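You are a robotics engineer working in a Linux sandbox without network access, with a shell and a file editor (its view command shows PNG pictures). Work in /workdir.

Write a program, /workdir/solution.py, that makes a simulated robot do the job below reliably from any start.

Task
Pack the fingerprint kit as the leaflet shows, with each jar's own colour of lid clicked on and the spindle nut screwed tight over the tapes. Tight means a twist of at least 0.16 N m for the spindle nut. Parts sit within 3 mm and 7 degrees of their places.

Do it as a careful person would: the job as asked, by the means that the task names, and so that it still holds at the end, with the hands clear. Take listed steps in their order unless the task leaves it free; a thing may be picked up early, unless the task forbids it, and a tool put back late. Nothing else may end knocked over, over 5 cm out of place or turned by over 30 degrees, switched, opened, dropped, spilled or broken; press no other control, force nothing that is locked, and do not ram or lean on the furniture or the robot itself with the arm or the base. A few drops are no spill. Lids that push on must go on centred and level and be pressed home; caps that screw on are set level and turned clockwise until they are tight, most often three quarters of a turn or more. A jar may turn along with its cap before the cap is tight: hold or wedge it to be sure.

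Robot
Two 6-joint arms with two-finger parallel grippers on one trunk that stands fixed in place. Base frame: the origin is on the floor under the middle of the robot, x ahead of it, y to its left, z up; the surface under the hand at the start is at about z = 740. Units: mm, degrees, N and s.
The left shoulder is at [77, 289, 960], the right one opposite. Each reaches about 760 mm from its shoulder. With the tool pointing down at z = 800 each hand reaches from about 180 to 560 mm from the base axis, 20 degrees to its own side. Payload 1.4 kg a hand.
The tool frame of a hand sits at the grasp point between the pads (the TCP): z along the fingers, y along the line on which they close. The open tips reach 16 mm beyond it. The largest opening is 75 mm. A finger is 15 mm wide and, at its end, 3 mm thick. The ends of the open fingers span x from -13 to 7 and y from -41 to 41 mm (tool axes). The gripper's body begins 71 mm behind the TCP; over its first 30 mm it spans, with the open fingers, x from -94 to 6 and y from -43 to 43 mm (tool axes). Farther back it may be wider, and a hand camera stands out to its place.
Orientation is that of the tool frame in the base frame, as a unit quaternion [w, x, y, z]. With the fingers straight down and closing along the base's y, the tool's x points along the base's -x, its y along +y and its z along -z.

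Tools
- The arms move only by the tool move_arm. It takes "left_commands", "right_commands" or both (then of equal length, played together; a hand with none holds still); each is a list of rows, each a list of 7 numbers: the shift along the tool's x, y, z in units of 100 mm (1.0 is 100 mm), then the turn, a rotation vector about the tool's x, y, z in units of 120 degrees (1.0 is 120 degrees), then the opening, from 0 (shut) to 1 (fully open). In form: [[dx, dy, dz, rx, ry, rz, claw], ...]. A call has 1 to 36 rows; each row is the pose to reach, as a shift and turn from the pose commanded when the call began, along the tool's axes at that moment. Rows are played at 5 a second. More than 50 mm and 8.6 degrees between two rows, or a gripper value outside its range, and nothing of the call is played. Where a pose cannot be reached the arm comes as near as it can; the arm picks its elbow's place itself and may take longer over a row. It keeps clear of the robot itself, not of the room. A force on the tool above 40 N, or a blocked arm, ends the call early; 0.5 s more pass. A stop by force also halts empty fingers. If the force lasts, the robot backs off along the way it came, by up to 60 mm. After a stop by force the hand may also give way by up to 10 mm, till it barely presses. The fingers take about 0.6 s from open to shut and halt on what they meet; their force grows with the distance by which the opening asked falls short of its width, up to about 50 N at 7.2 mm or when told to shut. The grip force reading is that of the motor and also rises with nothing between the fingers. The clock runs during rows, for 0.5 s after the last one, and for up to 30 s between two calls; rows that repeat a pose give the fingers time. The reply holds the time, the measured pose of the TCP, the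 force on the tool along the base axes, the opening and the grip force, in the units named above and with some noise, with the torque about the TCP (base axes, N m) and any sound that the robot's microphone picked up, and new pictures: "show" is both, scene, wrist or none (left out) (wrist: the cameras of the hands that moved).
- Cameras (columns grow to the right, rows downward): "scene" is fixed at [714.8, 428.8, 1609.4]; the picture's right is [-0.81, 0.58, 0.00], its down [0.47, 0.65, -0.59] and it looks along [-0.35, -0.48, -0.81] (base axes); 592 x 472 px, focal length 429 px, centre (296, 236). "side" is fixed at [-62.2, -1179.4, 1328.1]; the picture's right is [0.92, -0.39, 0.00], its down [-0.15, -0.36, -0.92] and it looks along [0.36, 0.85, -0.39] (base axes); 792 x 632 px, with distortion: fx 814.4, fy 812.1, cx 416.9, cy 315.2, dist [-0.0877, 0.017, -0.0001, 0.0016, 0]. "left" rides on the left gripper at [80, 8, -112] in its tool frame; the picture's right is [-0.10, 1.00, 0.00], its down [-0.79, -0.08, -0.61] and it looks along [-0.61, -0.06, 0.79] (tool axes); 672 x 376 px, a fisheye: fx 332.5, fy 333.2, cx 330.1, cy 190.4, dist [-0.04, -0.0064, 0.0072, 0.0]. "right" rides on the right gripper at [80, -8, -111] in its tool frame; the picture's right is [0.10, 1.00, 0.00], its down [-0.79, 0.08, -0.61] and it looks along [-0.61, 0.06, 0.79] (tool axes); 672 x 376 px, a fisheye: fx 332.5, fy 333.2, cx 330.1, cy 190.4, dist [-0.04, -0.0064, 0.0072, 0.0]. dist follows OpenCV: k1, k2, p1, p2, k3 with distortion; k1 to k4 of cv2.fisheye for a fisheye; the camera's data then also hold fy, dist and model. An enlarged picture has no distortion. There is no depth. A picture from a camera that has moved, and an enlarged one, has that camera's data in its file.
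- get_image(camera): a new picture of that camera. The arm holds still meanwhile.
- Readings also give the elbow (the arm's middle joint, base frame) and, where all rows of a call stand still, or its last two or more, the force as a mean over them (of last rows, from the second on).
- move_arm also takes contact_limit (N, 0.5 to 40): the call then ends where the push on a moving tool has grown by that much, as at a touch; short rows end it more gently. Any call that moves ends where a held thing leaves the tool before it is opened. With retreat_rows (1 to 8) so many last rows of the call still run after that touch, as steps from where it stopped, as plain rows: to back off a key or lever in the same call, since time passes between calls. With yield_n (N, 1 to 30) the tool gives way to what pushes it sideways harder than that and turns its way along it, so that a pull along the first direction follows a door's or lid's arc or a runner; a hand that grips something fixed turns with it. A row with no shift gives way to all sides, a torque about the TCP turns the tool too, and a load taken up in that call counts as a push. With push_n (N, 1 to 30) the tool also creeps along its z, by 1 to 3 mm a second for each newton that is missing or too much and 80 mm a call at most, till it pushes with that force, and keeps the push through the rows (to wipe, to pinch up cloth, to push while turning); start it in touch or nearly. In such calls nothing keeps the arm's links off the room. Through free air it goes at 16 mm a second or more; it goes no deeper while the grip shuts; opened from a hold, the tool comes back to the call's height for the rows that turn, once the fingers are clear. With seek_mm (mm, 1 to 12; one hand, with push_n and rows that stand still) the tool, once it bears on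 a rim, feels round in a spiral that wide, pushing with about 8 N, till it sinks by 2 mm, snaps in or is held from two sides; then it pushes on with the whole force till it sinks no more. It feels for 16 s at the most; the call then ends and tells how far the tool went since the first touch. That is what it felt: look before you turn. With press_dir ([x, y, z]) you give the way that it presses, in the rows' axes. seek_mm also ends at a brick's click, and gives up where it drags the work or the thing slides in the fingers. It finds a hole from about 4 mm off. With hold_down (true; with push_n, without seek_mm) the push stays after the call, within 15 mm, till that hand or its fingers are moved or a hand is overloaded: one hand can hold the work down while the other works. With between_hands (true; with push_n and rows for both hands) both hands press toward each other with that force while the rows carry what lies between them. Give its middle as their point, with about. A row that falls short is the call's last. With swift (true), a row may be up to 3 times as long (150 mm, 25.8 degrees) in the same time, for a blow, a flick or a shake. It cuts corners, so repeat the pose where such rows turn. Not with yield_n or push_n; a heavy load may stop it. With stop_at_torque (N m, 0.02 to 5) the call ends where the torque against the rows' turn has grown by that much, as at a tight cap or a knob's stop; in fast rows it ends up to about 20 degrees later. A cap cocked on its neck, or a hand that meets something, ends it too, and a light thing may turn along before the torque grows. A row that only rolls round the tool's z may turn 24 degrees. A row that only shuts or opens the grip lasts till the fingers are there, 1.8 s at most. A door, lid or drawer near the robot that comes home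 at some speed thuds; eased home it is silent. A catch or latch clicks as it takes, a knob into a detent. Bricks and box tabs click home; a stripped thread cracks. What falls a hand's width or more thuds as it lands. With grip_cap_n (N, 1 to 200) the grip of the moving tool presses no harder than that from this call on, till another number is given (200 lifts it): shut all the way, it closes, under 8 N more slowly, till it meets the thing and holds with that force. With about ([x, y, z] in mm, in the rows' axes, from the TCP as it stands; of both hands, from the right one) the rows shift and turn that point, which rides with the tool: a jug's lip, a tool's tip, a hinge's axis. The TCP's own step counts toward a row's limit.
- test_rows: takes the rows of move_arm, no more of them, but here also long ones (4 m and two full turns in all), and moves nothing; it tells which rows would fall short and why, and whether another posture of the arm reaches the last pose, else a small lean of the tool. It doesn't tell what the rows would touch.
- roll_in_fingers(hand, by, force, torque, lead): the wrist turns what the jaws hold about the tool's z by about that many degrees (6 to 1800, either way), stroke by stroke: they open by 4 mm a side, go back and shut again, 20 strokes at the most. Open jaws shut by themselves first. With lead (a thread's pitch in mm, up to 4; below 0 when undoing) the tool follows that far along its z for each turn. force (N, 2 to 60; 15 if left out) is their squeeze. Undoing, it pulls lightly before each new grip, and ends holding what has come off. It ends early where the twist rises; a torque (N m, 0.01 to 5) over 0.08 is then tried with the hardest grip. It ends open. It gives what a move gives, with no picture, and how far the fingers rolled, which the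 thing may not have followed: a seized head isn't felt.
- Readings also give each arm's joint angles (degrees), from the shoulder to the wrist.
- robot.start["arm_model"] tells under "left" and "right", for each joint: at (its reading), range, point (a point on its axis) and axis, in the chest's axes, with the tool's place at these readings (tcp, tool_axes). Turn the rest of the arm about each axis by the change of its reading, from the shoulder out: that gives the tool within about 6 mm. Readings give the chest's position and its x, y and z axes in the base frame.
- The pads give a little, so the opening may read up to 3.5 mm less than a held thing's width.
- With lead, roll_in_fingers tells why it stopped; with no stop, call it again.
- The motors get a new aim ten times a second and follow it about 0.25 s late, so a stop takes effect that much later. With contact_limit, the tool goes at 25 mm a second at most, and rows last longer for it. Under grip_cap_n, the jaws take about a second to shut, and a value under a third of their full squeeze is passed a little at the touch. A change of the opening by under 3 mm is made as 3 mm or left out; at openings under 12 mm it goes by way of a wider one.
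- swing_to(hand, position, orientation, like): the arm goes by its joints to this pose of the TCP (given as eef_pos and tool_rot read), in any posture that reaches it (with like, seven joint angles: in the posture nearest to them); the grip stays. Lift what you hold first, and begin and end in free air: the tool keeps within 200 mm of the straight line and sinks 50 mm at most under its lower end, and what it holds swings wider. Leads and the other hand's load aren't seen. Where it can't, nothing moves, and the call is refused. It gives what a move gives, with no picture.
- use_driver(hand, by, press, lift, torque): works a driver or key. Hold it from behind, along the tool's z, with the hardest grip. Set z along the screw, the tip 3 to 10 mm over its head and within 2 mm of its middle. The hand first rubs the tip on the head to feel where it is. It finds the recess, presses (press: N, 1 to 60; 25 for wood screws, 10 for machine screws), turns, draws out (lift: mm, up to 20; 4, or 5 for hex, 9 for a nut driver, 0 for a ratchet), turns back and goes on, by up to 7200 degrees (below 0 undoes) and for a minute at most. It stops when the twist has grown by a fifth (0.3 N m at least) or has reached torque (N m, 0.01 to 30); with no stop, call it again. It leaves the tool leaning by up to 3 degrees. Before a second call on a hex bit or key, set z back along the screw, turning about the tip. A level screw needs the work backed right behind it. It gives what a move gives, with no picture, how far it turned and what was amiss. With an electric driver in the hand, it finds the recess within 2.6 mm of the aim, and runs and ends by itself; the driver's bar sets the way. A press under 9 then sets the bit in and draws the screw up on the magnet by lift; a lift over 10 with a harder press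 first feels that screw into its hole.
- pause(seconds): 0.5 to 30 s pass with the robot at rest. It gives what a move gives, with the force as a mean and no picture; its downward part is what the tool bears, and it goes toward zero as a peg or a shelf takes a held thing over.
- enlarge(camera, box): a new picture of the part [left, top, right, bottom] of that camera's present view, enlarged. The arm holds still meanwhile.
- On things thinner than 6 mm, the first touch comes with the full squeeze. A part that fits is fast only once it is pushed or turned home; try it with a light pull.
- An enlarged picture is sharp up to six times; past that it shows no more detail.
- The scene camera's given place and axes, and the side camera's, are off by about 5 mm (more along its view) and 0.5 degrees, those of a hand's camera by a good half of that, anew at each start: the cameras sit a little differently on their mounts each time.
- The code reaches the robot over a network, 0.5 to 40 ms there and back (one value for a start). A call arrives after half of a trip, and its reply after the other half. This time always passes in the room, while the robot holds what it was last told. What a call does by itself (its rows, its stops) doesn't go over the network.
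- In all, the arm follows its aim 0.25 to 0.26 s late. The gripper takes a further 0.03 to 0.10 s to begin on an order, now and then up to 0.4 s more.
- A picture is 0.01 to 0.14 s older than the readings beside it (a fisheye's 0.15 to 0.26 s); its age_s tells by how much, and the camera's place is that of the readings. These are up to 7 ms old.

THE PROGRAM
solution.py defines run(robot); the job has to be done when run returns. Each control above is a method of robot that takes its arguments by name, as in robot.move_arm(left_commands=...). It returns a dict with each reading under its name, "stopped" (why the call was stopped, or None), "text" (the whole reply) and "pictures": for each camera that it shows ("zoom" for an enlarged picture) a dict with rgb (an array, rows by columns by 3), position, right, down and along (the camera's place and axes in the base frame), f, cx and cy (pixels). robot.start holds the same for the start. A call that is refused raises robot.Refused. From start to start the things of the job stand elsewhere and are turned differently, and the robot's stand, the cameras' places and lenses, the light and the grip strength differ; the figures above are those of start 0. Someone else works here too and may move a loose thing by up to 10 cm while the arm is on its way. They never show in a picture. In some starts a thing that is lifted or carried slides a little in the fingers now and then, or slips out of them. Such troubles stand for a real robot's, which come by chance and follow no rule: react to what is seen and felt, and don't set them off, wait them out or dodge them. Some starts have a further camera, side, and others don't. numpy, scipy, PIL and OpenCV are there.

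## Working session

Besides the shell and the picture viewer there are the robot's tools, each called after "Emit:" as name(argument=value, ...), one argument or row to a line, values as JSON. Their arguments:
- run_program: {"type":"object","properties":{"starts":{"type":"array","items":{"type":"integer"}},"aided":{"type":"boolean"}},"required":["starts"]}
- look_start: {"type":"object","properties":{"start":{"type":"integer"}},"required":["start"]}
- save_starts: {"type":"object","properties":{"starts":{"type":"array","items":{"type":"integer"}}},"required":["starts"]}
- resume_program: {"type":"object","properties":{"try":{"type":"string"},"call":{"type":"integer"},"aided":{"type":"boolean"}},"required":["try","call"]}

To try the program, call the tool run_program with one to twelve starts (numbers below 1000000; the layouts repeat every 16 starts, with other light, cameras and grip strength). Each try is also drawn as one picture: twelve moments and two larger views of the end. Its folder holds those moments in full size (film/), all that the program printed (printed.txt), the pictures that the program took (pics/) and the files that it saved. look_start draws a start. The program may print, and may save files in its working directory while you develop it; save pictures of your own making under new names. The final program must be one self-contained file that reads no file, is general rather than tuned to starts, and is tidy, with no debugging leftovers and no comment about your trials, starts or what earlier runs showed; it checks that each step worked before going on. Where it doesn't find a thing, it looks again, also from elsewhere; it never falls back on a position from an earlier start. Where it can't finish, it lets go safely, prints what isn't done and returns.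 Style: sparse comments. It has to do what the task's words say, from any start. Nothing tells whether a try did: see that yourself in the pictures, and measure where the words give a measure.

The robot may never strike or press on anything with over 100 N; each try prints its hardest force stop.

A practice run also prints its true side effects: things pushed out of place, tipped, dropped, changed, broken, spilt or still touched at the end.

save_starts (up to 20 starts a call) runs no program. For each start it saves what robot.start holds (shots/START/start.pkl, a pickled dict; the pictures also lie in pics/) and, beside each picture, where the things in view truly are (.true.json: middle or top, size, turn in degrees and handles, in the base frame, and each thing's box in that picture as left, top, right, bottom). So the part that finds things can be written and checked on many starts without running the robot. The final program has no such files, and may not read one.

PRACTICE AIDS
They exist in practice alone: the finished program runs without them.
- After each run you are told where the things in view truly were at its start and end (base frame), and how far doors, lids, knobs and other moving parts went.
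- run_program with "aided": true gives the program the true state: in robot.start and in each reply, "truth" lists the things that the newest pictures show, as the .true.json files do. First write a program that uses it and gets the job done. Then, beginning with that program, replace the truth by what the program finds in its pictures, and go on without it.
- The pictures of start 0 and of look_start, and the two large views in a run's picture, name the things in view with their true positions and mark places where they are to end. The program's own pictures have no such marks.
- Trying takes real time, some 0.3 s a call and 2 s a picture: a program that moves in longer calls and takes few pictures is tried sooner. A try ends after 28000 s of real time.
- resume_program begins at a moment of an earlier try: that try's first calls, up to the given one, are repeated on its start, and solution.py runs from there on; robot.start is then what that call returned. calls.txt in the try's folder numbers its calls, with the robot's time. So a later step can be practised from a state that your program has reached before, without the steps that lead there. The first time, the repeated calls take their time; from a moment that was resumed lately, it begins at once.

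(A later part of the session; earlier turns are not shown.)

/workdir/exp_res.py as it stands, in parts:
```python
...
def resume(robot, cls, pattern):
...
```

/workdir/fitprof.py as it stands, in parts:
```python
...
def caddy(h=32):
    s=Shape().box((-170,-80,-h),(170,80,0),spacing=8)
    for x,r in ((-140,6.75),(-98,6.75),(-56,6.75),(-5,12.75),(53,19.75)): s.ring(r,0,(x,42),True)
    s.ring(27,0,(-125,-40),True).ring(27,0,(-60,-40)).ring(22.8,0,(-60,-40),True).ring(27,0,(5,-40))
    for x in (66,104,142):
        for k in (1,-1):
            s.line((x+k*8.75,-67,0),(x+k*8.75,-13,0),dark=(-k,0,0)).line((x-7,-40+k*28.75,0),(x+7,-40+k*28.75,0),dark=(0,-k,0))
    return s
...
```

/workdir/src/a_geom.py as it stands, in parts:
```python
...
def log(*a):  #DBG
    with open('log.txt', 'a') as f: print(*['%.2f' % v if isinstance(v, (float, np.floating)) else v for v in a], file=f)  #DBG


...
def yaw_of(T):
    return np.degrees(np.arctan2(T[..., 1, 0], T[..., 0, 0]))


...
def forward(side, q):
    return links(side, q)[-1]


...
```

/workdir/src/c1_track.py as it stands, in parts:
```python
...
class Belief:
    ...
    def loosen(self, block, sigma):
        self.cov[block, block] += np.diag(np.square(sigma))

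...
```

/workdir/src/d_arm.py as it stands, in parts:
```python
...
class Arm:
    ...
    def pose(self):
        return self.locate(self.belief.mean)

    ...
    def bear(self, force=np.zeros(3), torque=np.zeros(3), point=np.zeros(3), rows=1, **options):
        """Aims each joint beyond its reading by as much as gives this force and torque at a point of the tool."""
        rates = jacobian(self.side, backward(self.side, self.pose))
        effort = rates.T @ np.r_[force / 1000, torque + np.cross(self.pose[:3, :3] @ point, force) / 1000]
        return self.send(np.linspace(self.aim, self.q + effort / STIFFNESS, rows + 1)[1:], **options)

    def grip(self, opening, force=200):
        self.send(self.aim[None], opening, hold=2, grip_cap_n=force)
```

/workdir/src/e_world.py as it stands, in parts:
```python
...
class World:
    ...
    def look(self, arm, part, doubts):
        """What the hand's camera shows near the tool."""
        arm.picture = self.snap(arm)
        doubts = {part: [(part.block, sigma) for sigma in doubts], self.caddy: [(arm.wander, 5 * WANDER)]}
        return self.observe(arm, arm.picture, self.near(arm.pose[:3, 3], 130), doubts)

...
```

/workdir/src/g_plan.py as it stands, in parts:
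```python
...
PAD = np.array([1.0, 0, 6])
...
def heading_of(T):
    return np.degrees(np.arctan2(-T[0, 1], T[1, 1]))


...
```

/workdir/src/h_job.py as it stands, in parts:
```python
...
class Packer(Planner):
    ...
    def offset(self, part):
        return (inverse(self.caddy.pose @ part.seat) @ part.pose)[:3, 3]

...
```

```bash
cd /workdir && cat src/e_world.py src/f_survey.py
```

```text
from d_arm import *
#MAIN


# ---------------------------------------------------------------- the kit

Grip = namedtuple('Grip', 'width tips heading')  # height of the fingertips over the foot; heading None: any
Kind = namedtuple('Kind', 'shape patch foot entry squeeze grips')  # foot: its height at the start; entry: the way into its seat
DEPTH = 22
JARS = Kind(JAR, ((20.5, 20.5), 0, 44), 0, DEPTH, 25, [Grip(42, 25, None)])
LIDS = Kind(LID, ((22.4, 22.4), 0, 15), 0, 10, 50, [Grip(44.8, 2.5, None)])
CARDS = Kind(CARD, ((8, 28), 14, 66, False), 8, DEPTH, 14, [Grip(16, 42, 90), Grip(56, 44, 0)])
TAPES = Kind(TAPE, ((27, 27), 0, 24), 0, 50, 14, [Grip(54, 5, None)])
NUTS = Kind(NUT, ((18, 18), 0, 18), 0, 14, 20, [Grip(36, 4, None)])
TORCHES = Kind(TORCH, ((12.5, 12.5), 0, 84), 0, DEPTH, 20, [Grip(28.8, 64, None)])
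LOUPES = Kind(LOUPE, ((19, 19), 0, 40), 0, DEPTH, 20, [Grip(35, 29, None)])
BRUSHES = Kind(BRUSH, ((6, 6), 20, 82), 6, DEPTH, 10, [Grip(24, 112, None)])
WANDS = Kind(WAND, ((8, 8), 82, 102), 6, DEPTH, 20, [Grip(15.8, 80, None)])
KIT = [  # in the leaflet's order: name, kind, colour, place of the foot on the caddy, what it rests on
    ('black jar', JARS, BLACK, (-125, -40, -DEPTH), None),
    ('white jar', JARS, WHITE, (-60, -40, -DEPTH), None),
    ('red jar', JARS, RED, (5, -40, -DEPTH), None),
    ('black lid', LIDS, BLACK, (-125, -40, 36 - DEPTH), 'black jar'),
    ('white lid', LIDS, WHITE, (-60, -40, 36 - DEPTH), 'white jar'),
    ('red lid', LIDS, RED, (5, -40, 36 - DEPTH), 'red jar'),
    ('white cards', CARDS, WHITE, (66, -40, -DEPTH), None),
    ('black cards', CARDS, BLACK, (104, -40, -DEPTH), None),
    ('ink box', CARDS, BLUE, (142, -40, -DEPTH), None),
    ('lower tape', TAPES, YELLOW, (125, 40, 0), None),
    ('upper tape', TAPES._replace(entry=26), YELLOW, (125, 40, 24), 'lower tape'),
    ('spindle nut', NUTS, BLACK, (125, 40, 48), 'upper tape'),
    ('torch', TORCHES, PURPLE, (-5, 42, -DEPTH), None),
    ('loupe', LOUPES, BRASS, (53, 42, -DEPTH), None),
    ('outer brush', BRUSHES, ORANGE, (-140, 42, -DEPTH), None),
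    ('inner brush', BRUSHES, ORANGE, (-98, 42, -DEPTH), None),
    ('wand', WANDS, BLACK, (-56, 42, -DEPTH), None)]


class Thing:
    def __init__(self, belief, name, shape, patch=None):
        self.belief, self.name, self.shape, self.patch = belief, name, shape, patch
        self.block = belief.add(np.ones(6))
        self.base = self.pivot = self.parent = None

    def put(self, T, sigma, parent=None):
        """The uncertainty is in the parent's axes, about the thing's foot or, in a hand, about the TCP."""
        local = T if parent is None else inverse(parent.pose) @ T
        self.pivot = pose() if isinstance(parent, Arm) else pose(local[:3, 3])
        self.base, self.parent = inverse(self.pivot) @ local, parent
        self.belief.fade(self.block, 0, sigma)

    def local(self, x):
        return self.pivot @ from_twist(x[..., self.block]) @ self.base

    def locate(self, x):
        return self.local(x) if self.parent is None else self.parent.locate(x) @ self.local(x)

    @property
    def pose(self):
        return self.locate(self.belief.mean)

    @property
    def known(self):
        return self.base is not None


class Part(Thing):
    def __init__(self, belief, name, kind, colour, seat, support):
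        super().__init__(belief, name, kind.shape, Patch(colour, *kind.patch))
        self.kind, self.seat, self.support = kind, pose(seat), support
        self.is_round, self.done = kind.grips[0].heading is None, False

    def stand(self, T, spread):
        lean = 1.0 if self.kind.foot else 0.05
        self.put(T, [spread, spread, 0.1 + lean / 3, lean, lean, 0.01 if self.is_round else spread])


class FixedCamera:
    def __init__(self, belief, name, picture):
        self.name, self.picture = name, picture
        self.block = belief.add([7, 7, 7, 0.5, 0.5, 0.5])

    def camera(self, x, picture):
        place = picture.nominal[:3, 3]
        return pose(place) @ from_twist(x[..., self.block]) @ pose(-place) @ picture.nominal


class World:
    """What is known of the things on the table, kept up to date from the cameras."""

    def __init__(self, robot):
        self.robot, self.belief = robot, Belief()
        self.arms = [Arm(robot, self.belief, name) for name in SIDES]
        pictures = robot.start['pictures']
        self.cameras = [FixedCamera(self.belief, name, Picture(pictures[name])) for name in ('scene', 'side') if name in pictures]
        self.caddy = Thing(self.belief, 'caddy', CADDY, Patch(GREEN, (170, 80), TABLE - DECK, 0, False))
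        self.leaflet = Thing(self.belief, 'leaflet', LEAFLET, Patch(GREEN, (1, 73), 11, 80, False))
        self.racks = [Thing(self.belief, 'brush rack', BRUSH_RACK), Thing(self.belief, 'card rack', CARD_RACK)]
        self.parts = {row[0]: Part(self.belief, *row) for row in KIT}

    def things(self, *left_out):
        things = [self.caddy, *self.parts.values(), *self.racks, self.leaflet]
        return [thing for thing in things if thing.known and thing not in left_out]

    def robot_solids(self, source):
        return [(pose(), FURNITURE.solids[1:])] + [group for arm in self.arms for group in arm.solids(whole=arm is not source)]

    def view(self, source, picture):
        return View(picture, source.camera(self.belief.mean, picture), Solids(self.robot_solids(source)))

    def fit(self, source, picture, thing, blinds):
        relative = lambda x: inverse(source.camera(x, picture)) @ thing.locate(x)
        to_camera = inverse(source.camera(self.belief.mean, picture))
        groups = blinds + [(other.pose, other.shape.cores) for other in self.things(thing)]
        fit = Fit(picture, thing.shape, *self.belief.predict(relative), Solids([(to_camera @ T, rows) for T, rows in groups]))
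        share, count = (0.55, 60) if thing is self.caddy else (0.36, 20)
        fit.good = fit.share > share + 0.03 * fit.surprise and fit.count >= count and fit.surprise < 9
        log('     ', source.name, thing.name, 'ok' if fit.good else 'NO', 'share', fit.share, 'n', fit.count, 'shown', fit.shown, 'sur', fit.surprise, to_twist(inverse(fit.guess) @ fit.pose)) if fit.count else 0  #DBG
        return fit, relative

    def observe(self, source, picture, things, doubts={}):
        """Fits each thing to the picture and learns from it; one in doubt may have shifted, if it then fits better."""
        blinds, fits = self.robot_solids(source), {}
        for thing in things:
            fit, relative = self.fit(source, picture, thing, blinds)
            for block, sigma in doubts.get(thing, ()):
                if fit.share < 0.8 or fit.surprise > 4:
                    cov = self.belief.cov.copy()
                    self.belief.loosen(block, sigma)
                    other, _ = self.fit(source, picture, thing, blinds)
                    if other.good and other.share - 0.04 * other.surprise > fit.share - 0.04 * fit.surprise + 0.05:
                        fit = other
                    else:
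                        self.belief.cov = cov
            if fit.good:
                self.belief.update(relative, fit.pose, fit.information, fit.pull)
            fits[thing] = fit
            if fit.good and isinstance(source, Arm): pickle.dump(dict(arm=source.name, q=source.q, play=source.play, load=source.load and source.load.name, thing=thing.name, held=thing.parent is source, pose=fit.pose, info=fit.information, pull=fit.pull, nominal=picture.nominal, t=float(source.clock), share=fit.share, count=fit.count, shot=getattr(self, 'shots', 0) + 1), open('fits.pkl', 'ab'))  #DBG
            self.draw(picture, fit)  #DBG
        self.save(source, picture)  #DBG
        return fits

    def draw(self, picture, fit):  #DBG
        if not hasattr(picture, 'drawn'): picture.drawn = cv2.resize((255 * (picture.rgb[:, :, ::-1] / 255) ** 0.7).astype(np.uint8), None, fx=1.5, fy=1.5, interpolation=cv2.INTER_CUBIC)  #DBG
        if fit.count:  #DBG
            for (u, v), hit in zip(picture.project(apply(fit.pose, fit.rows[:, 0])) * 1.5 + 0.25, fit.hits): cv2.circle(picture.drawn, (int(u * 4), int(v * 4)), 3, ((0, 255, 0) if fit.good else (255, 255, 0)) if hit else (0, 0, 255), -1, cv2.LINE_AA, 2)  #DBG
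    def dump(self, *args):  #DBG
        robots = [self.robot] + [a.robot for a in self.arms]; self.robot = self.arms[0].robot = self.arms[1].robot = None  #DBG
        def state(o): return {k: v for k, v in vars(o).items() if isinstance(v, (np.ndarray, float, bool, int, type(None)))}  #DBG
        things = [self.caddy, *self.parts.values(), *self.racks, self.leaflet]  #DBG
        name = lambda o: o and o.name  #DBG
        pickle.dump(dict(args=args, belief=state(self.belief), world=state(self), arms=[(state(a), name(a.load)) for a in self.arms], things=[(state(t), name(t.parent)) for t in things]), open('d%03d.pkl' % self.shots, 'wb'))  #DBG
        self.robot, self.arms[0].robot, self.arms[1].robot = robots  #DBG
    def restore(self, file):  #DBG
        d = pickle.load(open(file, 'rb')); things = [self.caddy, *self.parts.values(), *self.racks, self.leaflet]; by = {o.name: o for o in things + self.arms}  #DBG
        vars(self.belief).update(d['belief']); vars(self).update({k: v for k, v in d['world'].items() if k != 'robot'})  #DBG
        for a, (st, load) in zip(self.arms, d['arms']): st.pop('robot', 0); vars(a).update(st); a.load = by.get(load)  #DBG
        for t, (st, parent) in zip(things, d['things']): vars(t).update(st); t.parent = by.get(parent)  #DBG
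        return d['args']  #DBG
    def save(self, source, picture):  #DBG
        self.shots = getattr(self, 'shots', 0) + 1  #DBG
        log('   shot', self.shots, 't', max(float(a.clock) for a in self.arms))  #DBG
        if hasattr(picture, 'drawn'): cv2.imwrite('s%03d.jpg' % self.shots, picture.drawn, [cv2.IMWRITE_JPEG_QUALITY, 85])  #DBG

    def near(self, point, radius):
        things = sorted(self.things(self.caddy, self.leaflet), key=lambda thing: norm(thing.pose[:2, 3] - point[:2]))
        return [self.caddy] * self.caddy.known + [thing for thing in things if norm(thing.pose[:2, 3] - point[:2]) < radius]

    def snap(self, source):
        return Picture(self.robot.get_image(camera=source.name)['pictures'][source.name])

    def zoom(self, source, point, size):
        """An enlarged picture, so many mm wide, around a point; None if the camera doesn't show it."""
        place = source.camera(self.belief.mean, source.picture)
        local = apply(inverse(place), point[None])
        centre = source.picture.project(local)[0]
        if local[0, 2] < 20 or not source.picture.holds(centre):
            return None
        half = np.minimum(max(size * source.picture.focal[0] / norm(local), source.picture.size[0] / 6), source.picture.size) / 2
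        centre = np.clip(centre, half, source.picture.size - half)
        box = [int(value) for value in (*(centre - half), *(centre + half))]
        return Picture(self.robot.enlarge(camera=source.name, box=box)['pictures']['zoom'])

    def look(self, arm, part, doubts):
        """What the hand's camera shows near the tool."""
        arm.picture = self.snap(arm)
        doubts = {part: [(part.block, sigma) for sigma in doubts], self.caddy: [(arm.wander, 5 * WANDER)]}
        return self.observe(arm, arm.picture, self.near(arm.pose[:3, 3], 130), doubts)

    def shows(self, arm, part):
        """Whether the hand's last picture has the part's colour at its place."""
        score = part.patch.match([self.view(arm, arm.picture)], part.pose[None])[0]
        log('  colour', score)  #DBG
        return score > 0.12

    def watch(self, point, size):
        """What the fixed cameras show near a point."""
        shots = [(camera, self.zoom(camera, point, size)) for camera in self.cameras]
        return [(camera, picture, self.observe(camera, picture, self.near(point, size * 0.6))) for camera, picture in shots if picture]

    def check_mount(self, arm, picture):
        relative = lambda x: inverse(arm.camera(x, picture)) @ arm.locate(x)
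        fit = Fit(picture, finger_shape(arm.width), *self.belief.predict(relative), Solids([]))
        if fit.share > 0.6: pickle.dump(dict(arm=arm.name, q=arm.q, play=arm.play, thing='fingers', pose=fit.pose, info=fit.information, pull=fit.pull, nominal=picture.nominal, t=float(arm.clock)), open('fits.pkl', 'ab'))  #DBG
        if fit.share > 0.6:
            self.belief.update(relative, fit.pose, 0.3 * fit.information, 0.3 * fit.pull)
from e_world import *
#MAIN


# ---------------------------------------------------------------- the survey

LOOKOUTS = [((250, 330, 965), 0, 0), ((290, 130, 965), -20, 0), ((330, 30, 940), -45, 30), ((370, 90, 935), -110, -15),
            ((430, 170, 945), 60, 0), ((480, 320, 945), 0, 8), ((420, 450, 945), -75, 0), ((280, 480, 965), 10, 0)]
WHOLE = (WORK_LOW, WORK_HIGH)


def around(point, radius):
    return np.maximum(point[:2] - radius, WORK_LOW), np.minimum(point[:2] + radius, WORK_HIGH)


class Surveyor(World):
    def park(self, arm):
        arm.sync()
        if abs(arm.q - PARKED).max() > 5:
            arm.follow([PARKED], hold=1)

    def tour(self, arm):
        for position, heading, pitch in LOOKOUTS:
            q = arm.solve(tool_pose(np.multiply(position, [1, arm.side, 1]), heading * arm.side, pitch))
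            if np.isfinite(q).all():
                arm.follow([np.clip(q, JOINT_LOW, JOINT_HIGH)], hold=2, opening=OPEN)
                yield self.snap(arm)
        self.park(arm)

    def fixed_shots(self):
        shots = [(camera, self.snap(camera)) for camera in self.cameras]
        shots += [(camera, self.zoom(camera, np.array([450, 280 * side, 760]), 700)) for camera in self.cameras for side in (1, -1)]
        return [(camera, picture) for camera, picture in shots if picture]

    def find_caddy(self, shots):
        views = [self.view(*shot) for shot in shots]
        guesses = self.caddy.patch.search(views, pose(DECK * Z), range(0, 180, 12), *WHOLE, Solids([]))
        best, sigma = (0, None), [14, 14, 0.2, 0.01, 0.01, 5]
        for T in [T @ spin(Z, flip) for _, T in guesses for flip in (0, 180)]:
            for source, picture in shots:
                self.caddy.put(T, sigma)
                fit, relative = self.fit(source, picture, self.caddy, self.robot_solids(source))
                if fit.good and fit.count * fit.share ** 2 > best[0]:
                    best = fit.count * fit.share ** 2, T, source, picture
        self.caddy.base = None
        if best[0] > 120:
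            self.caddy.put(best[1], sigma)
            self.observe(*best[2:], [self.caddy])
        return self.caddy.known

    def survey(self):
        """Looks the table over with all cameras, which also calibrates them, and finds what isn't known yet."""
        for arm in self.arms:
            self.park(arm)
        shots = self.fixed_shots()
        if not (self.caddy.known and any(self.observe(*shot, [self.caddy])[self.caddy].good for shot in shots) or self.find_caddy(shots)):
            for arm in self.arms:
                any(self.find_caddy([(arm, picture)]) for picture in self.tour(arm) if not self.caddy.known)
                self.park(arm)
        if not self.caddy.known:
            raise Failure('the caddy is not to be seen')
        views = []
        for source, picture in shots:
            self.observe(source, picture, [self.caddy])
            views.append(self.view(source, picture))
        for arm in self.arms:
            for picture in self.tour(arm):
                self.check_mount(arm, picture)
                self.observe(arm, picture, self.things(self.leaflet))
                views.append(self.view(arm, picture))
        self.find_all(views, shots)
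        for source, picture in shots:
            self.observe(source, picture, self.things())

    def taken(self, *left_out):
        groups = [(thing.pose, thing.shape.solids) for thing in self.things(*self.racks, *left_out)]
        if self.leaflet.known:
            groups.append((self.leaflet.pose, Shape().solid((150, 101, 100), (165, 225, 200)).solids))
        return Solids(groups)

    def find_all(self, views, shots):
        if not self.leaflet.known:
            rest = pose((TABLE + 3) * Z) @ spin(Y, 30)
            score, T = self.leaflet.patch.search(views, rest, range(-30, 31, 10), (500, -400), (900, 250), self.taken())[0]
            log('leaflet', score, T[:3, 3], yaw_of(T))  #DBG
            self.leaflet.put(T, [6, 6, 1, 0.3, 1, 5])
            for source, picture in shots:
                self.observe(source, picture, [self.leaflet])
            log('leaflet', self.leaflet.pose[:3, 3], yaw_of(self.leaflet.pose))  #DBG
        for view in views:
            view.cover(Solids([(self.leaflet.pose, LEAFLET.solids[:1] + [0, 0, 0, 3, 8, 5, 0])]))
        spots = grid(range(220, 700, 30), range(-450, 451, 30), [TABLE])
        names, weights = np.moveaxis([view.colours(spots[:, None] + 45 * circle(8)) for view in views], 1, 0)
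        self.tabletop = spots[((weights * (names <= GLARE)).sum(0) > 0.5 * weights.sum(0)).all(1)]
        for part in self.parts.values():
            if part.known and not part.done and part.patch.match(views, part.pose[None])[0] < 0.15:
                log('lost', part.name, part.patch.match(views, part.pose[None]))  #DBG
                part.base = None
        missing = [part for part in self.parts.values() if not part.known]
        self.find(views, [part for part in missing if part.kind is not WANDS and (part.kind is not CARDS or part.patch.colour == BLUE)])
        for rack, kinds in zip(self.racks, ((BRUSHES, WANDS), (CARDS,))):
            members = [part for part in self.parts.values() if part.kind in kinds and not part.done]
            feet = [part.pose[:3, 3] for part in members if part.known]
            self.find(views, [part for part in members if not part.known], around(np.mean(feet, 0), 130) if feet else WHOLE)
            feet = np.array([part.pose[:2, 3] for part in members if part.known])
            if not rack.known and len(feet) == 3:
                along = np.linalg.svd(feet - feet.mean(0))[2][0]
                rack.put(pose([*feet.mean(0), TABLE]) @ spin(Z, np.degrees(np.arctan2(*along[::-1]))), [3, 3, 0.1, 0.05, 0.05, 3])

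    def find(self, views, parts, region=WHOLE, least=0.22):
        """Gives the best matches to their parts first, so that things of one colour aren't mixed up."""
        taken = self.taken(*parts)
        found = {part: part.patch.search(views, pose((TABLE + part.kind.foot) * Z), [0] if part.is_round else range(0, 180, 20), *region, taken)
                 for part in parts}
        ranking = sorted(((score, part, T) for part in parts for score, T in found[part]), key=lambda item: -item[0])
        placed = {}
        for score, part, T in ranking:
            if score > least and part not in placed and all(norm(T[:2, 3] - other[:2, 3]) > 30 for other in placed.values()):
                placed[part] = T
                part.stand(T, 3)
                log('found', part.name, score, T[:2, 3], yaw_of(T))  #DBG
        return placed
```

```bash
cd /workdir && cat src/g_plan.py src/h_job.py
```

```text
from f_survey import *
#MAIN


# ---------------------------------------------------------------- planning

PITCHES = np.arange(-30, 61, 5.0)
PAD = np.array([1.0, 0, 6])
SPARE = 12
Plan = namedtuple('Plan', 'cost arm grip grasp site')


def grasps(grip):
    """Tool poses in a part's frame, by pitch and heading."""
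    headings = np.arange(0, 360, 12.0) if grip.heading is None else grip.heading + np.array([0.0, 180])
    turns = tool_pose(np.zeros(3), headings, PITCHES[:, None]) @ pose(-PAD)
    tips = moved(turns, np.insert(FINGER[:2], 1, 0, axis=1))
    return raised(turns, grip.tips - (tips[..., 2] - tips[..., 3]).min(-1))


def hover_height(part, grip):
    return part.shape.spheres[:, 2].max() - grip.tips + 30


def heading_of(T):
    return np.degrees(np.arctan2(-T[0, 1], T[1, 1]))


def arc(side, start, end):
    """Tool poses that swing about the shoulder and keep what is held upright."""
    ends, leans = [], []
    for T in (start, end):
        x, y, _ = T[:3, 3] - shoulder(side)
        swing = np.degrees(np.arctan2(y, x))
        ends.append([swing, np.hypot(x, y), T[2, 3], swing + wrap(heading_of(T) - swing)])
        leans.append(spin(Z, -heading_of(T)) @ pose(turn=T[:3, :3]))
    share = np.linspace(0, 1, 16)
    swing, radius, height, heading = np.linspace(*ends, len(share)).T
    position = shoulder(side) * [1, 1, 0] + np.c_[radius * np.cos(np.radians(swing)), radius * np.sin(np.radians(swing)), height]
    return pose(position) @ spin(Z, heading) @ leans[0] @ from_twist(np.outer(share, to_twist(inverse(leans[0]) @ leans[1])))


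class Planner(Surveyor):
    def obstacles(self, arm, *left_out):
        other = next(other for other in self.arms if other is not arm)
        hand = moved(forward(other.side, PARKED), hand_spheres(other.side, OPEN))
        low, high = hand[:, :3].min(0) - 20, hand[:, :3].max(0) + 20
        groups = [(pose(), FURNITURE.solids), (pose(), Shape().solid((low + high) / 2, (high - low) / 2).solids)]
        return groups + [(thing.pose, thing.shape.solids) for thing in self.things(*left_out)]

    def gaps(self, arm, poses, spheres, obstacles):
        """How far the spheres that ride on the tool, and those of the limbs, are from the obstacles."""
        spheres = np.concatenate([moved(poses, spheres), limb_spheres(arm.side, backward(arm.side, poses))], -2)
        return obstacles.distance(spheres[..., :3], 80) - spheres[..., 3], norm(spheres[..., :3] - poses[..., None, :3, 3], axis=-1)

    def rate(self, arm, poses, opening, lift, groups):
        """The cost of lowering the hand to each of these poses; infinite where it can't be done."""
        flat = poses.reshape(-1, 4, 4)
        q, above, cost = arm.solve(flat), arm.solve(raised(flat, lift)), np.full(len(flat), np.inf)
        usable = (slack(q) > 2) & (slack(above) > 0)
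        q, elbow, stack = q[usable], np.minimum(q, above)[usable, 2], raised(flat[usable][:, None], np.linspace(0, lift, 4))
        if usable.any():
            gaps, far = self.gaps(arm, stack, hand_spheres(arm.side, opening), Solids(groups))
            room = (gaps / (1.5 + 0.04 * far)).min(1)
            strain = (np.maximum(60 - elbow, 0) / 14) ** 2 + (np.maximum(10 - slack(q), 0) / 4) ** 2 + ((q[:, 4] - 90) / 25) ** 2
            strain += (q[:, 5] / 120) ** 2 + (lean_of(flat[usable] @ DOWN) / 30) ** 2
            cost[usable] = np.where(room.min(1) > 0.4, strain + 3 * np.maximum(2.5 - room.min(1), 0) ** 2 + np.maximum(2.5 - room, 0).mean(1) * 10, np.inf)
        return cost.reshape(poses.shape[:-2])

    def rate_grasps(self, part, T, lift):
        """For each arm and grip, the costs of taking or leaving the part at this pose, by pitch and heading."""
        costs = {}
        for arm in self.arms:
            for grip in part.kind.grips:
                palm = moved(grasps(grip), HAND)
                fits = (Solids([(pose(), part.shape.solids)]).distance(palm[..., :3]) - palm[..., 3]).min(-1) > 3
                cost = self.rate(arm, T @ grasps(grip), grip.width + SPARE, max(lift, hover_height(part, grip)), self.obstacles(arm, part))
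                costs[arm, grip] = np.where(fits, cost, np.inf)
        return costs

    def plan(self, part):
        """The best way to take a part to its seat, or else to a free site from which it can be taken there."""
        def join(first, second, extra=0, site=None):
            totals = {key: first[key] + second[key].min(1, keepdims=True) + extra for key in first}
            arm, grip = key = min(totals, key=lambda key: totals[key].min())
            return Plan(totals[key].min(), arm, grip, grasps(grip).reshape(-1, 4, 4)[totals[key].argmin()], site)

        source = self.rate_grasps(part, part.pose, 0)
        seat = self.rate_grasps(part, self.caddy.pose @ part.seat, part.kind.entry + 25)
        best = join(source, seat)
        log('direct', best.cost)  #DBG
        if best.cost > 20 and part.kind not in (BRUSHES, WANDS):
            for site in self.free_sites(part):
                relay = self.rate_grasps(part, site, 0)
                best = min(best, join(source, relay, join(relay, seat).cost + 8, site), key=lambda plan: plan.cost)
        if not np.isfinite(best.cost):
            raise Failure('no grip reaches it')
        log('plan', part.name, best.cost, best.arm.name, best.grip, 'pitch', np.degrees(np.arcsin(-best.grasp[2, 0])), 'heading', heading_of(part.pose @ best.grasp), 'site', None if best.site is None else best.site[:2, 3], 'q', best.arm.solve(part.pose @ best.grasp))  #DBG
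        return best

    def free_sites(self, part):
        solids = Solids([(pose(), FURNITURE.solids[1:])] + [(thing.pose, thing.shape.solids) for thing in self.things(part)])
        room = solids.distance(self.tabletop + 20 * Z, 100)
        reach = np.max([norm(self.tabletop[:, :2] - shoulder(side)[:2], axis=1) for side in (1, -1)], 0)
        merit, sites = np.where(room > 50, room - np.maximum(reach, 450) / 3, -np.inf), []
        while len(sites) < 8 and np.isfinite(merit).any():
            sites.append(self.tabletop[merit.argmax()])
            merit[norm(self.tabletop - sites[-1], axis=1) < 70] = -np.inf
        return pose(np.reshape(sites, (-1, 3)))

    def travel(self, arm, goal, opening=None):
        """Takes the tool up, across and down to a pose, clear of everything."""
        arm.sync()
        start, load = arm.pose, arm.load
        spheres = hand_spheres(arm.side, max(arm.width, opening or 0))
        if load:
            spheres = np.vstack([spheres, moved(load.local(self.belief.mean), load.shape.spheres)])
        obstacles, best = Solids(self.obstacles(arm, load)), (-np.inf, None)
        lowest = min(start[2, 3], goal[2, 3])
        for height, radius in grid(np.arange(lowest, 1120, 25), (800, 540, 440, 360)):
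            tops = []
            for T in (start, goal):
                out = (T[:3, 3] - shoulder(arm.side)) * [1, 1, 0]
                tops.append(pose(max(height - T[2, 3], 0) * Z - unit(out) * max(norm(out) - radius, 0)) @ T)
            legs = [arc(arm.side, a, b) for a, b in zip([start, *tops], [*tops, goal])]
            paths = [arm.solve(leg[1:]) for leg in legs]
            if slack(np.vstack(paths)).min() > min(0, slack(arm.q)) - 1:
                gaps = self.gaps(arm, np.array(legs), spheres, obstacles)[0].min(-1)
                wanted = np.minimum(20, np.array([gaps[0, 0], gaps[2, -1]]) - 2)
                shortfall = min(gaps[0].min() - wanted[0], gaps[1].min() - 20, gaps[2].min() - wanted[1])
                if shortfall > best[0]:
                    best = shortfall, [path for path, leg in zip(paths, legs) if norm(leg[0] - leg[-1]) > 0.01]
                if shortfall >= 0:
                    break
        log('  travel', arm.name, goal[:3, 3], 'via', height, radius, 'short', best[0])  #DBG
        if best[0] < -2: self.dump(arm.name, goal, opening)  #DBG
        if best[0] < -12:
            raise Failure('the way there is blocked')
        if arm.follow(*best[1], opening=opening, hold=2, speed=0.8 if load else 1)['stopped']:
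            raise Failure('the arm was stopped on its way')

    def park(self, arm):
        arm.sync()
        if self.leaflet.known and arm.pose[2, 3] < 925:
            self.travel(arm, arm.locate(self.belief.mean, PARKED))
        super().park(arm)
from g_plan import *
#MAIN


# ---------------------------------------------------------------- the job

SLIP = np.array([1.5, 0.2, 1.5, 0.4, 2.5, 0.4])
SEATED = [0.7, 0.7, 1.5, 1.0, 1.0, 1.0]


def centred(T, part):
    """A part's pose in the tool's frame, once the fingers have squared it up between them."""
    up = unit(T[:3, 2] * [1, 0, 1])
    side = unit(T[:3, 1] - up * (up @ T[:3, 1])) if part.is_round else max(Y, -Y, np.cross(up, Y), np.cross(Y, up), key=lambda v: v @ T[:3, 1])
    return pose(T[:3, 3] * [1, 0, 1], np.c_[np.cross(side, up), side, up])


class Packer(Planner):
    def take(self, part, plan):
        arm, grip = plan.arm, plan.grip
        target = lambda height: raised(part.pose @ plan.grasp, height)
        for other in self.arms:
            if other is not arm:
                self.park(other)
        lift = hover_height(part, grip)
        self.travel(arm, target(lift), min(OPEN, grip.width + SPARE))
        for height, tolerance in ((lift - 20, np.inf), (0, 1.5)):
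            if not (self.look(arm, part, [[5, 5, 0, 0, 0, 0 if part.is_round else 5]])[part].good and self.shows(arm, part)):
                part.base = None
                raise Failure('it is not where it was seen')
            arm.lower(target(height), PAD, tolerance)
        arm.grip(0, part.kind.squeeze)
        log('  gripped', arm.width, 'off', to_twist(inverse(target(0)) @ arm.pose))  #DBG
        if abs(arm.width - grip.width) > 5:
            raise Failure('the fingers closed on something else')
        self.origin = part.pose
        part.put(arm.pose @ centred(inverse(arm.pose) @ part.pose, part), [1, 0.4, 0.7, 0.7, 0.7, 0.7], arm)
        arm.load = part
        arm.slide(raised(arm.pose, 30))
        self.check_load(arm)
        log('  in hand', to_twist(plan.grasp @ part.local(self.belief.mean)), arm.width)  #DBG

    def check_load(self, arm):
        """Measures how the part sits in the fingers."""
        part = arm.load
        self.belief.loosen(part.block, 0.12 * SLIP)
        fits = self.look(arm, part, [SLIP, 3 * SLIP])
        if not fits[part].good:
            raise Failure('it is not to be seen in the hand')
        return fits

    def holding(self, arm, T):
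        """The tool pose that puts the held part at this pose."""
        return T @ inverse(arm.load.local(self.belief.mean))

    def bring(self, arm, seat, entry):
        """Carries the held part to over its seat; returns the tool's pose by the part's height over the seat."""
        part = arm.load
        turns = spin(Z, np.arange(0, 360, 6.0 if part.is_round else 180))
        for spare in (1, 4, 8):
            costs = self.rate(arm, self.holding(arm, raised(seat() @ turns, spare)), arm.width + SPARE, entry + 25, self.obstacles(arm, part))
            if np.isfinite(costs.min()):
                break
        else:
            raise Failure('its place is out of reach')
        turn = turns[costs.argmin()]
        target = lambda height: self.holding(arm, raised(seat() @ turn, height))
        log('  bring', spare, costs.min(), heading_of(target(0)), arm.solve(target(0)))  #DBG
        self.travel(arm, target(entry + 26 + 12 * (part.kind.shape is TAPE)))
        return target

    def foot(self, arm):
        return arm.load.local(self.belief.mean)[:3, 3]

    def offset(self, part):
        return (inverse(self.caddy.pose @ part.seat) @ part.pose)[:3, 3]

    def release(self, arm, plan, parent):
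        part = arm.load
        resting = part.pose
        arm.grip(arm.width + SPARE)
        arm.load = None
        part.put(resting, SEATED, parent)
        arm.slide(raised(arm.pose, hover_height(part, plan.grip)))
        return self.look(arm, part, [[2, 2, 8, 3, 3, 0]])[part]

    def set_down(self, plan, site):
        arm, part = plan.arm, plan.arm.load
        target = self.bring(arm, lambda: site, 0)
        for height in (10, -1):
            self.check_load(arm)
            arm.slide(target(height), self.foot(arm), step=6)
        self.release(arm, plan, None)
        part.stand(pose([*part.pose[:2, 3], TABLE]) @ spin(Z, yaw_of(part.pose)), 1.5)

    def enter(self, arm, target, entry):
        """Lowers the held part into the mouth of its seat."""
        part = arm.load
        for aside in [0 * X, 0 * X, *1.6 * circle(5)]:
            for height, tolerance in ((entry + 13, np.inf), (entry + 3, 1.5)):
                if not self.check_load(arm)[self.caddy].good:
                    raise Failure('the caddy is not where it was seen')
                spread = np.sqrt(np.diag(self.belief.predict(lambda x: inverse(self.caddy.locate(x)) @ part.locate(x))[1]))
                log('  align', self.offset(part), lean_of(part.pose), '+-', spread)  #DBG
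                if norm(spread[:2]) > 0.5:
                    self.watch(part.pose[:3, 3] + 25 * Z, 220)
                    log('  watched', self.offset(part))  #DBG
                arm.lower(pose(aside) @ target(height), self.foot(arm), tolerance)
            arm.slide(pose(aside) @ target(entry - 8), self.foot(arm), step=3)
            log('  entered', self.offset(part), entry - 8, 'force', arm.force)  #DBG
            if self.offset(part)[2] < entry - 5.5 or part.kind in (LIDS, NUTS):
                return
            arm.slide(target(entry + 24))
        raise Failure('it does not go in')

    def press(self, arm, part):
        rest = arm.aim
        for force in (12, 24, 33):
            reply = arm.bear(-force * Z, point=self.foot(arm), rows=3, hold=2)
            log('  press', force, self.offset(part), lean_of(part.pose), arm.force, arm.torque)  #DBG
        arm.send(np.linspace(arm.aim, rest, 4)[1:], hold=2)
        log('  eased', self.offset(part), lean_of(part.pose), arm.force, arm.torque)  #DBG
        self.check_load(arm)
        log('  pressed', self.offset(part), lean_of(part.pose))  #DBG

    def insert(self, plan):
        arm, part = plan.arm, plan.arm.load
        target = self.bring(arm, lambda: self.caddy.pose @ part.seat, part.kind.entry)
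        self.enter(arm, target, part.kind.entry)
        if part.kind is LIDS:
            self.press(arm, part)
        elif part.kind is NUTS:
            self.screw(arm, part)
        else:
            arm.slide(target(-2), self.foot(arm), step=5)
            log('  down', self.offset(part), 'force', arm.force)  #DBG
        fit = self.release(arm, plan, self.caddy)
        log('  seated', fit.good, self.offset(part), lean_of(part.pose), 'caddy', self.caddy.pose[:3, 3])  #DBG
        part.done = True

    def recover(self):
        for arm in self.arms:
            if arm.load:
                raise RuntimeError('holding')
            if arm.pose[2, 3] < 900:
                arm.sync()
                arm.grip(max(arm.opening, arm.width + SPARE))
                arm.slide(raised(arm.pose, 30))
        self.survey()

    def pack(self, part):
        for _ in range(4):
            try:
                if not part.known:
                    raise Failure('it is not to be seen')
                plan = self.plan(part)
                self.take(part, plan)
                if plan.site is None:
                    return self.insert(plan)
                self.set_down(plan, plan.site)
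            except Failure as failure:
                log('FAILURE', part.name, failure)  #DBG
                print(f'{part.name}: {failure}')
                self.recover()
```

```bash
cd /workdir && cat mk.sh lg.sh sh.py ed.py exp.py exp_nut2.py exp_nut3.py exp_res.py off.py; ls runs | tail -20; ls runs/028_start0 | head -60; cat runs/028_start0/calls.txt | tail -30
```

```text
#!/bin/bash
# mk.sh [-f] files... : concatenates into solution.py; -f strips the #DBG lines
python3 - "$@" <<'P'
import sys
files=sys.argv[1:];final=files[0]=='-f';out=''
for f in files[final:]:
    s=open(f).read()
    if '#MAIN\n' in s: s=s.split('#MAIN\n',1)[1]
    out+=s
if final: out=''.join(l for l in out.splitlines(True) if '#DBG' not in l)
compile(out,'solution.py','exec')
open('solution.py','w').write(out)
P
#!/bin/bash
# lg.sh run_start [pattern] : log without per-fit lines
sed -n '/=====/,$p' runs/$1/log.txt | grep -v '^      \|^   shot\|^direct\|^found\|^leaflet' | cut -c1-190
import sys,cv2,numpy as np
# sh.py run cols shot... : montage of overlay pictures
run,cols=sys.argv[1],int(sys.argv[2]);ims=[]
for n in sys.argv[3:]:
    im=cv2.imread('runs/%s/s%03d.jpg'%(run,int(n)))
    if im is None: continue
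    if im.shape[1]==1008: im=im[:470,180:830]
    else: im=cv2.resize(im,None,fx=470/im.shape[0],fy=470/im.shape[0],interpolation=cv2.INTER_AREA);im=np.pad(im,((0,0),(0,max(0,650-im.shape[1])),(0,0)))[:470,:650]
    im=im.copy();cv2.putText(im,n,(5,20),0,0.7,(0,255,255),2);ims.append(im)
while len(ims)%cols: ims.append(0*ims[0])
cv2.imwrite('v/m.png',np.vstack([np.hstack(ims[i:i+cols]) for i in range(0,len(ims),cols)]))
def sub(f,a,b,n=1):
    f='src/'+f if not f.startswith(('src','exp')) else f
    s=open(f).read(); assert a in s,(f,a); open(f,'w').write(s.replace(a,b) if n==0 else s.replace(a,b,n))
from h_job import *
#MAIN
def run(robot):
    w=Packer(robot);w.survey()
    for part in w.parts.values():
        if part.name=='spindle nut': continue
        log('=====',part.name,time.process_time());w.dump()
        try: w.pack(part)
        except RuntimeError as e: return
    for a in w.arms: w.park(a)
#MAIN
class P2(Packer):
    def state(self, arm, part, tag):
        log(tag, 'off', self.offset(part), 'lean', lean_of(part.pose), 'head', heading_of(arm.pose), 'F', arm.force, 'T', arm.torque, 'w', arm.width, 'lag', arm.aim - arm.q, arm.heard)
def run(robot):
    w=P2(robot);w.survey()
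    for name in ('lower tape','upper tape'):
        part=w.parts[name];log('=====',part.name);w.dump();w.pack(part)
    part=w.parts['spindle nut'];log('=====',part.name);w.dump()
    plan=w.plan(part);w.take(part,plan);arm=plan.arm
    target=w.bring(arm,lambda: w.caddy.pose@part.seat,14)
    w.dump(arm.name,plan.grasp)
    entry=14
    for height, tolerance in ((entry + 13, np.inf), (entry + 3, 1.)):
        w.check_load(arm)
        w.state(arm,part,'align')
        arm.lower(target(height), w.foot(arm), tolerance)
    w.check_load(arm)
    w.state(arm,part,'align')
    for h in (11,8,5,2):
        arm.slide(target(h), w.foot(arm), step=3)
        w.state(arm,part,'down %d'%h)
        if w.offset(part)[2]>h+1.5: break
    w.check_load(arm); w.state(arm,part,'seen')
    w.watch(part.pose[:3,3],120)
    arm.read(robot.pause(seconds=0.5))
    w.dump(arm.name,plan.grasp)
#MAIN
class P2(Packer):
    def state(self, arm, part, tag):
        log(tag, 'off', self.offset(part), 'head', heading_of(arm.pose), 'F', arm.force, 'T', arm.torque, 'w', arm.width, 'lag', arm.aim - arm.q, arm.heard)
def run(robot):
    w,(name,grasp)=resume(robot,P2,'027_start0/d*.pkl')
    arm=next(a for a in w.arms if a.name==name);part=arm.load
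    seat=w.caddy.pose@part.seat
    T0=spin(Z,-50)@inverse(raised(seat,w.offset(part)[2]))@arm.pose
    T0[:2,3]=(spin(Z,heading_of(T0)-heading_of(grasp))@grasp)[:2,3]
    tool=lambda a,h: raised(seat,h)@spin(Z,a)@T0
    arm.load=None;part.put(part.pose,SEATED,w.caddy)
    for k in range(30):
        h=w.offset(part)[2]
        path=arm.solve(tool(np.arange(45,-51,-5.),h-.5))
        r=arm.send(path+arm.lead(path[-1]-path[-2]),hold=0,stop_at_torque=0.15)
        w.state(arm,part,'turn')
        if r['stopped']: break
        arm.grip(48)
        arm.follow(arm.solve(tool(np.arange(-45,51,5.),h)),hold=1)
        w.belief.loosen(part.block,[0,0,.4,0,0,0])
        w.look(arm,part,[[2,2,3,3,3,0]])
        arm.grip(0,8)
        if w.offset(part)[2]<2.6: arm.read(robot.pause(seconds=0.5));w.dump(arm.name,T0)
    for i in range(2):
        arm.read(robot.pause(seconds=1));w.state(arm,part,'pause')
    w.look(arm,part,[[2,2,3,3,3,0]]);w.state(arm,part,'seen')
    w.watch(part.pose[:3,3],120)
    arm.read(robot.pause(seconds=0.5))
    w.dump(arm.name,T0)
#MAIN


def resume(robot, cls, pattern):
    import glob
    start = dict(robot.start); start['pictures'] = {}
    for name in ('scene', 'side'):
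        try: start['pictures'][name] = robot.get_image(camera=name)['pictures'][name]
        except robot.Refused: pass
    class R:
        def __getattr__(s, k): return getattr(robot, k)
    r = R(); r.start = start
    w = cls(r)
    here = np.r_[start['left_eef_pos'], start['right_eef_pos']]
    best = None
    for f in glob.glob('/workdir/runs/' + pattern):
        d = pickle.load(open(f, 'rb'))
        e = norm(np.concatenate([forward(s, a[0]['q'])[:3, 3] for s, a in zip((1, -1), d['arms'])]) - here) + abs(max(float(a[0].get('clock', 0)) for a in d['arms']) - start['clock'])
        if best is None or e < best[0]: best = e, f
    log('===== resume', best)
    return w, w.restore(best[1])
import sys,os
from surv import *
from h_job import *
import a_geom,time
class R:
    def __init__(s,n): s.start=pickle.load(open(f'shots/{n}/start.pkl','rb'))
class Cam:
    def __init__(s,v):s.T=v['T'];s.name=v['src']
    def camera(s,x,p):return s.T+0*x[...,:1,None]
World.save=lambda *a:0
def world(s,cls=None):
    w=(cls or Packer)(R(s));d=load(s);t=d['truth'][0]
    w.caddy.put(pose([*t['centre'][:2],DECK])@spin(Z,t['yaw']),[.1]*6)
    for a in w.arms:a.q=PARKED.copy()
    f=f'v/world{s}.pkl'
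    if not os.path.exists(f):
        V=[View(Picture(v['data']),v['T'],Solids([(pose(),FURNITURE.solids[1:]),(v['tool'],finger_shape(v['width']).solids)] if v['tool'] is not None else w.robot_solids(None))) for v in d['views'] if v['tag']!='start']
        w.find_all(V,[(Cam(v),Picture(v['data'])) for v in d['views'] if v['src'] in('scene','side')]);pickle.dump(({t.name:t.pose for t in w.things()},w.tabletop),open(f,'wb'))
    P,w.tabletop=pickle.load(open(f,'rb'))
    for t in [*w.parts.values(),*w.racks,w.leaflet]:
        if t.name in P:t.put(P[t.name],[.1]*6)
        else: print('missing',t.name)
    TT=np.array([t['centre'][:2] for t in d['truth']])
    bad=[p.name for p in w.parts.values() if p.known and p.name not in('red lid','spindle nut') and norm(TT-p.pose[:2,3],axis=1).min()>7]
    if bad:print('BAD',bad)
    return w
if __name__=='__main__':
  for s in map(int,sys.argv[1:]):
    w=world(s);t0=time.time();line=''
    for p in w.parts.values():
        line+=' '+''.join(x[0] if i==0 and ' ' in p.name else x[:3] for i,x in enumerate(p.name.split()))+':'
        try:
          for k in range(3):
            pl=w.plan(p);line+='%s%.0f/%.0f'%(pl.arm.name[0].upper(),np.degrees(np.arcsin(-pl.grasp[2,0])),pl.cost)
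            if pl.site is None:break
            p.put(pl.site,[.1]*6);line+='>'
        except Failure as e: line+='FAIL'
        p.put(w.caddy.pose@p.seat,[.1]*6)
    print(s,line,'%.0fs'%(time.time()-t0))
019_start0
019_start1
020_start0
020_start1
021_start0
021_start1
021_start3
022_start0
022_start2
023_start18
023_start2
023_start34
023_start50
024_start2
024_start3
025_start2
026_start0
026_start2
027_start0
028_start0
calls.txt
d095.pkl
d096.pkl
d099.pkl
film
film.png
fits.pkl
log.txt
pics
printed.txt
s083.jpg
s084.jpg
s085.jpg
s086.jpg
s087.jpg
s088.jpg
s089.jpg
s090.jpg
s091.jpg
s092.jpg
s093.jpg
s094.jpg
s095.jpg
s096.jpg
s097.jpg
s098.jpg
s099.jpg
solution.py
228 437.7 s move_arm
229 443.4 s move_arm
230 444.7 s move_arm
231 448.6 s move_arm
232 448.6 s get_image
233 450.9 s move_arm
234 457.0 s move_arm
235 458.3 s move_arm
236 462.4 s move_arm
237 462.4 s get_image
238 464.6 s move_arm
239 469.9 s move_arm
240 471.2 s move_arm
241 475.2 s move_arm
242 475.2 s get_image
243 477.4 s move_arm
244 478.4 s pause
245 484.7 s move_arm
246 486.0 s move_arm
247 489.9 s move_arm
248 489.9 s get_image
249 492.1 s move_arm
250 493.2 s pause
251 495.1 s move_arm
252 496.6 s pause
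253 498.1 s pause
254 498.1 s get_image
255 498.2 s enlarge
256 498.2 s enlarge
257 499.5 s pause
```

```bash
cd /workdir && ./lg.sh 028_start0 | tail -60; cat runs/028_start0/printed.txt | tail
```

```text
===== resume (np.float64(2.713845043780955), '/workdir/runs/027_start0/d082.pkl')
turn off [-0.19  0.08  5.95] head -6.96 F [-8.5 -6.3  0.3] T [0.1  0.09 0.09] w 34.20 lag [ 0.04  0.32 -0.22  0.62  1.42  1.6 ] 
turn off [0.2  0.27 5.49] head -6.99 F [-7.4 -8.   0.4] T [ 0.03 -0.05  0.11] w 34.40 lag [ 0.01  0.59 -0.83  1.67  0.77  1.63] 
turn off [0.15 0.07 5.31] head -6.93 F [-7.4 -7.  -0.6] T [ 0.15 -0.02  0.09] w 34.70 lag [ 0.04  0.28 -0.2   1.35  0.8   1.53] 
turn off [0.14 0.07 5.02] head -7.15 F [-7.2 -7.7  0.4] T [0.08 0.   0.11] w 34.60 lag [ 0.01  0.19 -0.07  1.29  0.71  1.23] 
turn off [0.13 0.05 4.82] head -7.16 F [-7.  -7.3  0.5] T [ 0.06 -0.06  0.11] w 34.40 lag [ 0.06  0.54 -0.79  2.14  0.54  1.41] 
turn off [0.13 0.03 4.44] head -6.81 F [-6.9 -6.4  0.5] T [0.   0.   0.08] w 34.60 lag [-0.    0.43 -0.46  1.49  0.71  1.58] 
turn off [0.13 0.01 4.25] head -6.90 F [-7.  -6.6  0.3] T [0.15 0.   0.12] w 34.70 lag [ 0.03  0.3  -0.24  1.31  0.89  1.55] 
turn off [ 0.12 -0.01  4.03] head -6.92 F [-7.  -7.5 -0.4] T [0.04 0.02 0.08] w 34.20 lag [ 0.06  0.59 -0.74  1.72  0.78  1.65] 
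turn off [ 0.11 -0.03  3.71] head -6.75 F [-7.4 -7.   0.8] T [-0.01 -0.07  0.08] w 34.40 lag [ 0.09  0.43 -0.74  1.96  0.94  1.73] 
turn off [ 0.11 -0.07  3.48] head -6.97 F [-7.4 -7.4  0.8] T [ 0.04 -0.02  0.11] w 34.70 lag [ 0.05  0.48 -0.56  1.81  0.61  1.52] 
turn off [ 0.11 -0.08  3.19] head -6.81 F [-7.5 -6.5 -0.3] T [ 0.05 -0.05  0.1 ] w 34.40 lag [ 0.04  0.47 -0.61  1.73  0.92  1.6 ] 
turn off [ 0.11 -0.09  2.92] head -7.02 F [-6.9 -6.3  0.1] T [-0.06  0.    0.11] w 34.40 lag [ 0.05  0.7  -0.99  1.76  0.69  1.44] 
turn off [ 0.11 -0.1   2.67] head -7.15 F [-6.8 -7.2  0.1] T [ 0.04 -0.04  0.06] w 34.70 lag [ 0.05  0.31 -0.58  1.48  0.91  1.56] 
turn off [ 0.1  -0.13  2.4 ] head -7.56 F [-7.2 -6.8 -0.4] T [ 0.05 -0.02  0.09] w 34.70 lag [-0.03  0.41 -0.64  1.5   0.49  0.96] 
    REPLY {'stopped': 'stopped in row 5 (right hand): the torque grew by the amount asked; the commanded pose is now the measured one', 'stopped in row 5 (right hand)': 'the torque grew by t
turn off [ 0.1  -0.16  2.08] head 74.52 F [-10.   -5.1  -3.2] T [ 0.05 -0.12 -0.12] w 34.00 lag [ -0.9    6.46 -12.97  14.25  -5.23 -18.92] 
pause off [ 0.1  -0.16  2.08] head 74.57 F [-9.  -4.6 -2.4] T [ 0.04 -0.1  -0.1 ] w 34.00 lag [ -0.89   6.43 -12.91  14.19  -5.14 -18.65] 
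pause off [ 0.1  -0.16  2.08] head 74.63 F [-7.7 -3.8 -2. ] T [ 0.01 -0.12 -0.12] w 34.00 lag [ -0.91   6.43 -12.91  14.19  -5.13 -18.57] 
seen off [ 0.1  -0.17  2.09] head 74.95 F [-7.7 -3.8 -2. ] T [ 0.01 -0.12 -0.12] w 34.00 lag [ -0.91   6.43 -12.91  14.19  -5.13 -18.57] 
```

```bash
cd /workdir
cat > exp_nut4.py <<'E'
#MAIN
class P2(Packer):
    def state(self, arm, part, tag):
        log(tag, 'head', heading_of(arm.pose), 'F', arm.force, 'T', arm.torque, 'w', arm.width, 'lag', arm.aim - arm.q, arm.heard)
def run(robot):
    w,(name,T0)=resume(robot,P2,'028_start0/d*.pkl')
    arm=next(a for a in w.arms if a.name==name);part=w.parts['spindle nut']
    arm.command=forward(arm.side,arm.q)
    w.state(arm,part,'start')
    arm.grip(0,40)
    w.state(arm,part,'gripped')
    def see():
        w.belief.loosen(w.caddy.block,[.5,.5,0,0,0,.5])
        w.look(arm,part,[[2,2,3,3,3,0]]); log('   caddy',w.caddy.pose[:3,3],yaw_of(w.caddy.pose),'off',w.offset(part))
    see()
    for t in (.1,.15,.2,.25,.3,.3,.3,.35,.4,.5,.6,.8,1.0,1.2):
        arm.bear(torque=-t*Z,point=PAD,rows=2,hold=3)
        w.state(arm,part,'bear %.2f'%t)
        if t in (.3,.4,.6,.8,1.0,1.2): see()
E
./mk.sh src/[a-h]*.py exp_res.py exp_nut4.py
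```

```text
(no output)
```

Emit:
resume_program(
  try="028_start0",
  call=257,
)

```text
start 0: the program ran to its end; ended at 524 s after 26 calls; force stops 0; side effects: fk nut is still touched; picture: runs/029_start0/film.png
truly, at the start (base frame, mm): kit caddy middle [383.0, -36.0, 788.0], turned 5.0 degrees; powder jar middle [244.0, 143.0, 763.0], turned -52.0 degrees; powder jar middle [378.0, 354.0, 763.0], turned -165.0 degrees; powder jar middle [554.0, 276.0, 763.0], turned 99.0 degrees; powder brush middle [454.0, 245.0, 813.0], turned -94.0 degrees; powder brush middle [447.0, 141.0, 813.0], turned -94.0 degrees; magnetic wand middle [451.0, 193.0, 797.0], turned -94.0 degrees; card pack middle [407.0, -379.0, 781.0], turned -120.0 degrees; card pack middle [383.0, -421.0, 781.0], turned -120.0 degrees; ink box middle [431.0, -337.0, 781.0], turned -120.0 degrees; ultraviolet torch middle [553.0, -347.0, 783.0], turned 137.0 degrees; brass loupe middle [547.0, -223.0, 762.0], turned -136.0 degrees; lifting tape roll middle [271.0, -316.0, 752.0], turned 0.0 degrees; lifting tape roll middle [232.0, -424.0, 752.0], turned -110.0 degrees; jar lid middle [370.0, 265.0, 747.0], turned 87.0 degrees; jar lid middle [360.0, 162.0, 747.0], turned -32.0 degrees
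truly, at the end (base frame, mm): kit caddy middle [383.0, -36.0, 788.0], turned 5.0 degrees; powder jar middle [244.0, 143.0, 763.0], turned -52.0 degrees; powder jar middle [378.0, 354.0, 763.0], turned -165.0 degrees; powder jar middle [554.0, 276.0, 763.0], turned 99.0 degrees; powder brush middle [454.0, 245.0, 813.0], turned -94.0 degrees; powder brush middle [447.0, 141.0, 813.0], turned -94.0 degrees; magnetic wand middle [451.0, 193.0, 797.0], turned -94.0 degrees; card pack middle [407.0, -379.0, 781.0], turned -120.0 degrees; card pack middle [383.0, -421.0, 781.0], turned -120.0 degrees; ink box middle [431.0, -337.0, 781.0], turned -120.0 degrees; ultraviolet torch middle [553.0, -347.0, 783.0], turned 137.0 degrees; brass loupe middle [547.0, -223.0, 762.0], turned -136.0 degrees; lifting tape roll middle [504.0, 15.0, 786.0], turned -91.0 degrees; lifting tape roll middle [503.0, 16.0, 810.0], turned -141.0 degrees; jar lid middle [370.0, 265.0, 747.0], turned 87.0 degrees; jar lid middle [360.0, 162.0, 747.0], turned -32.0 degrees
```

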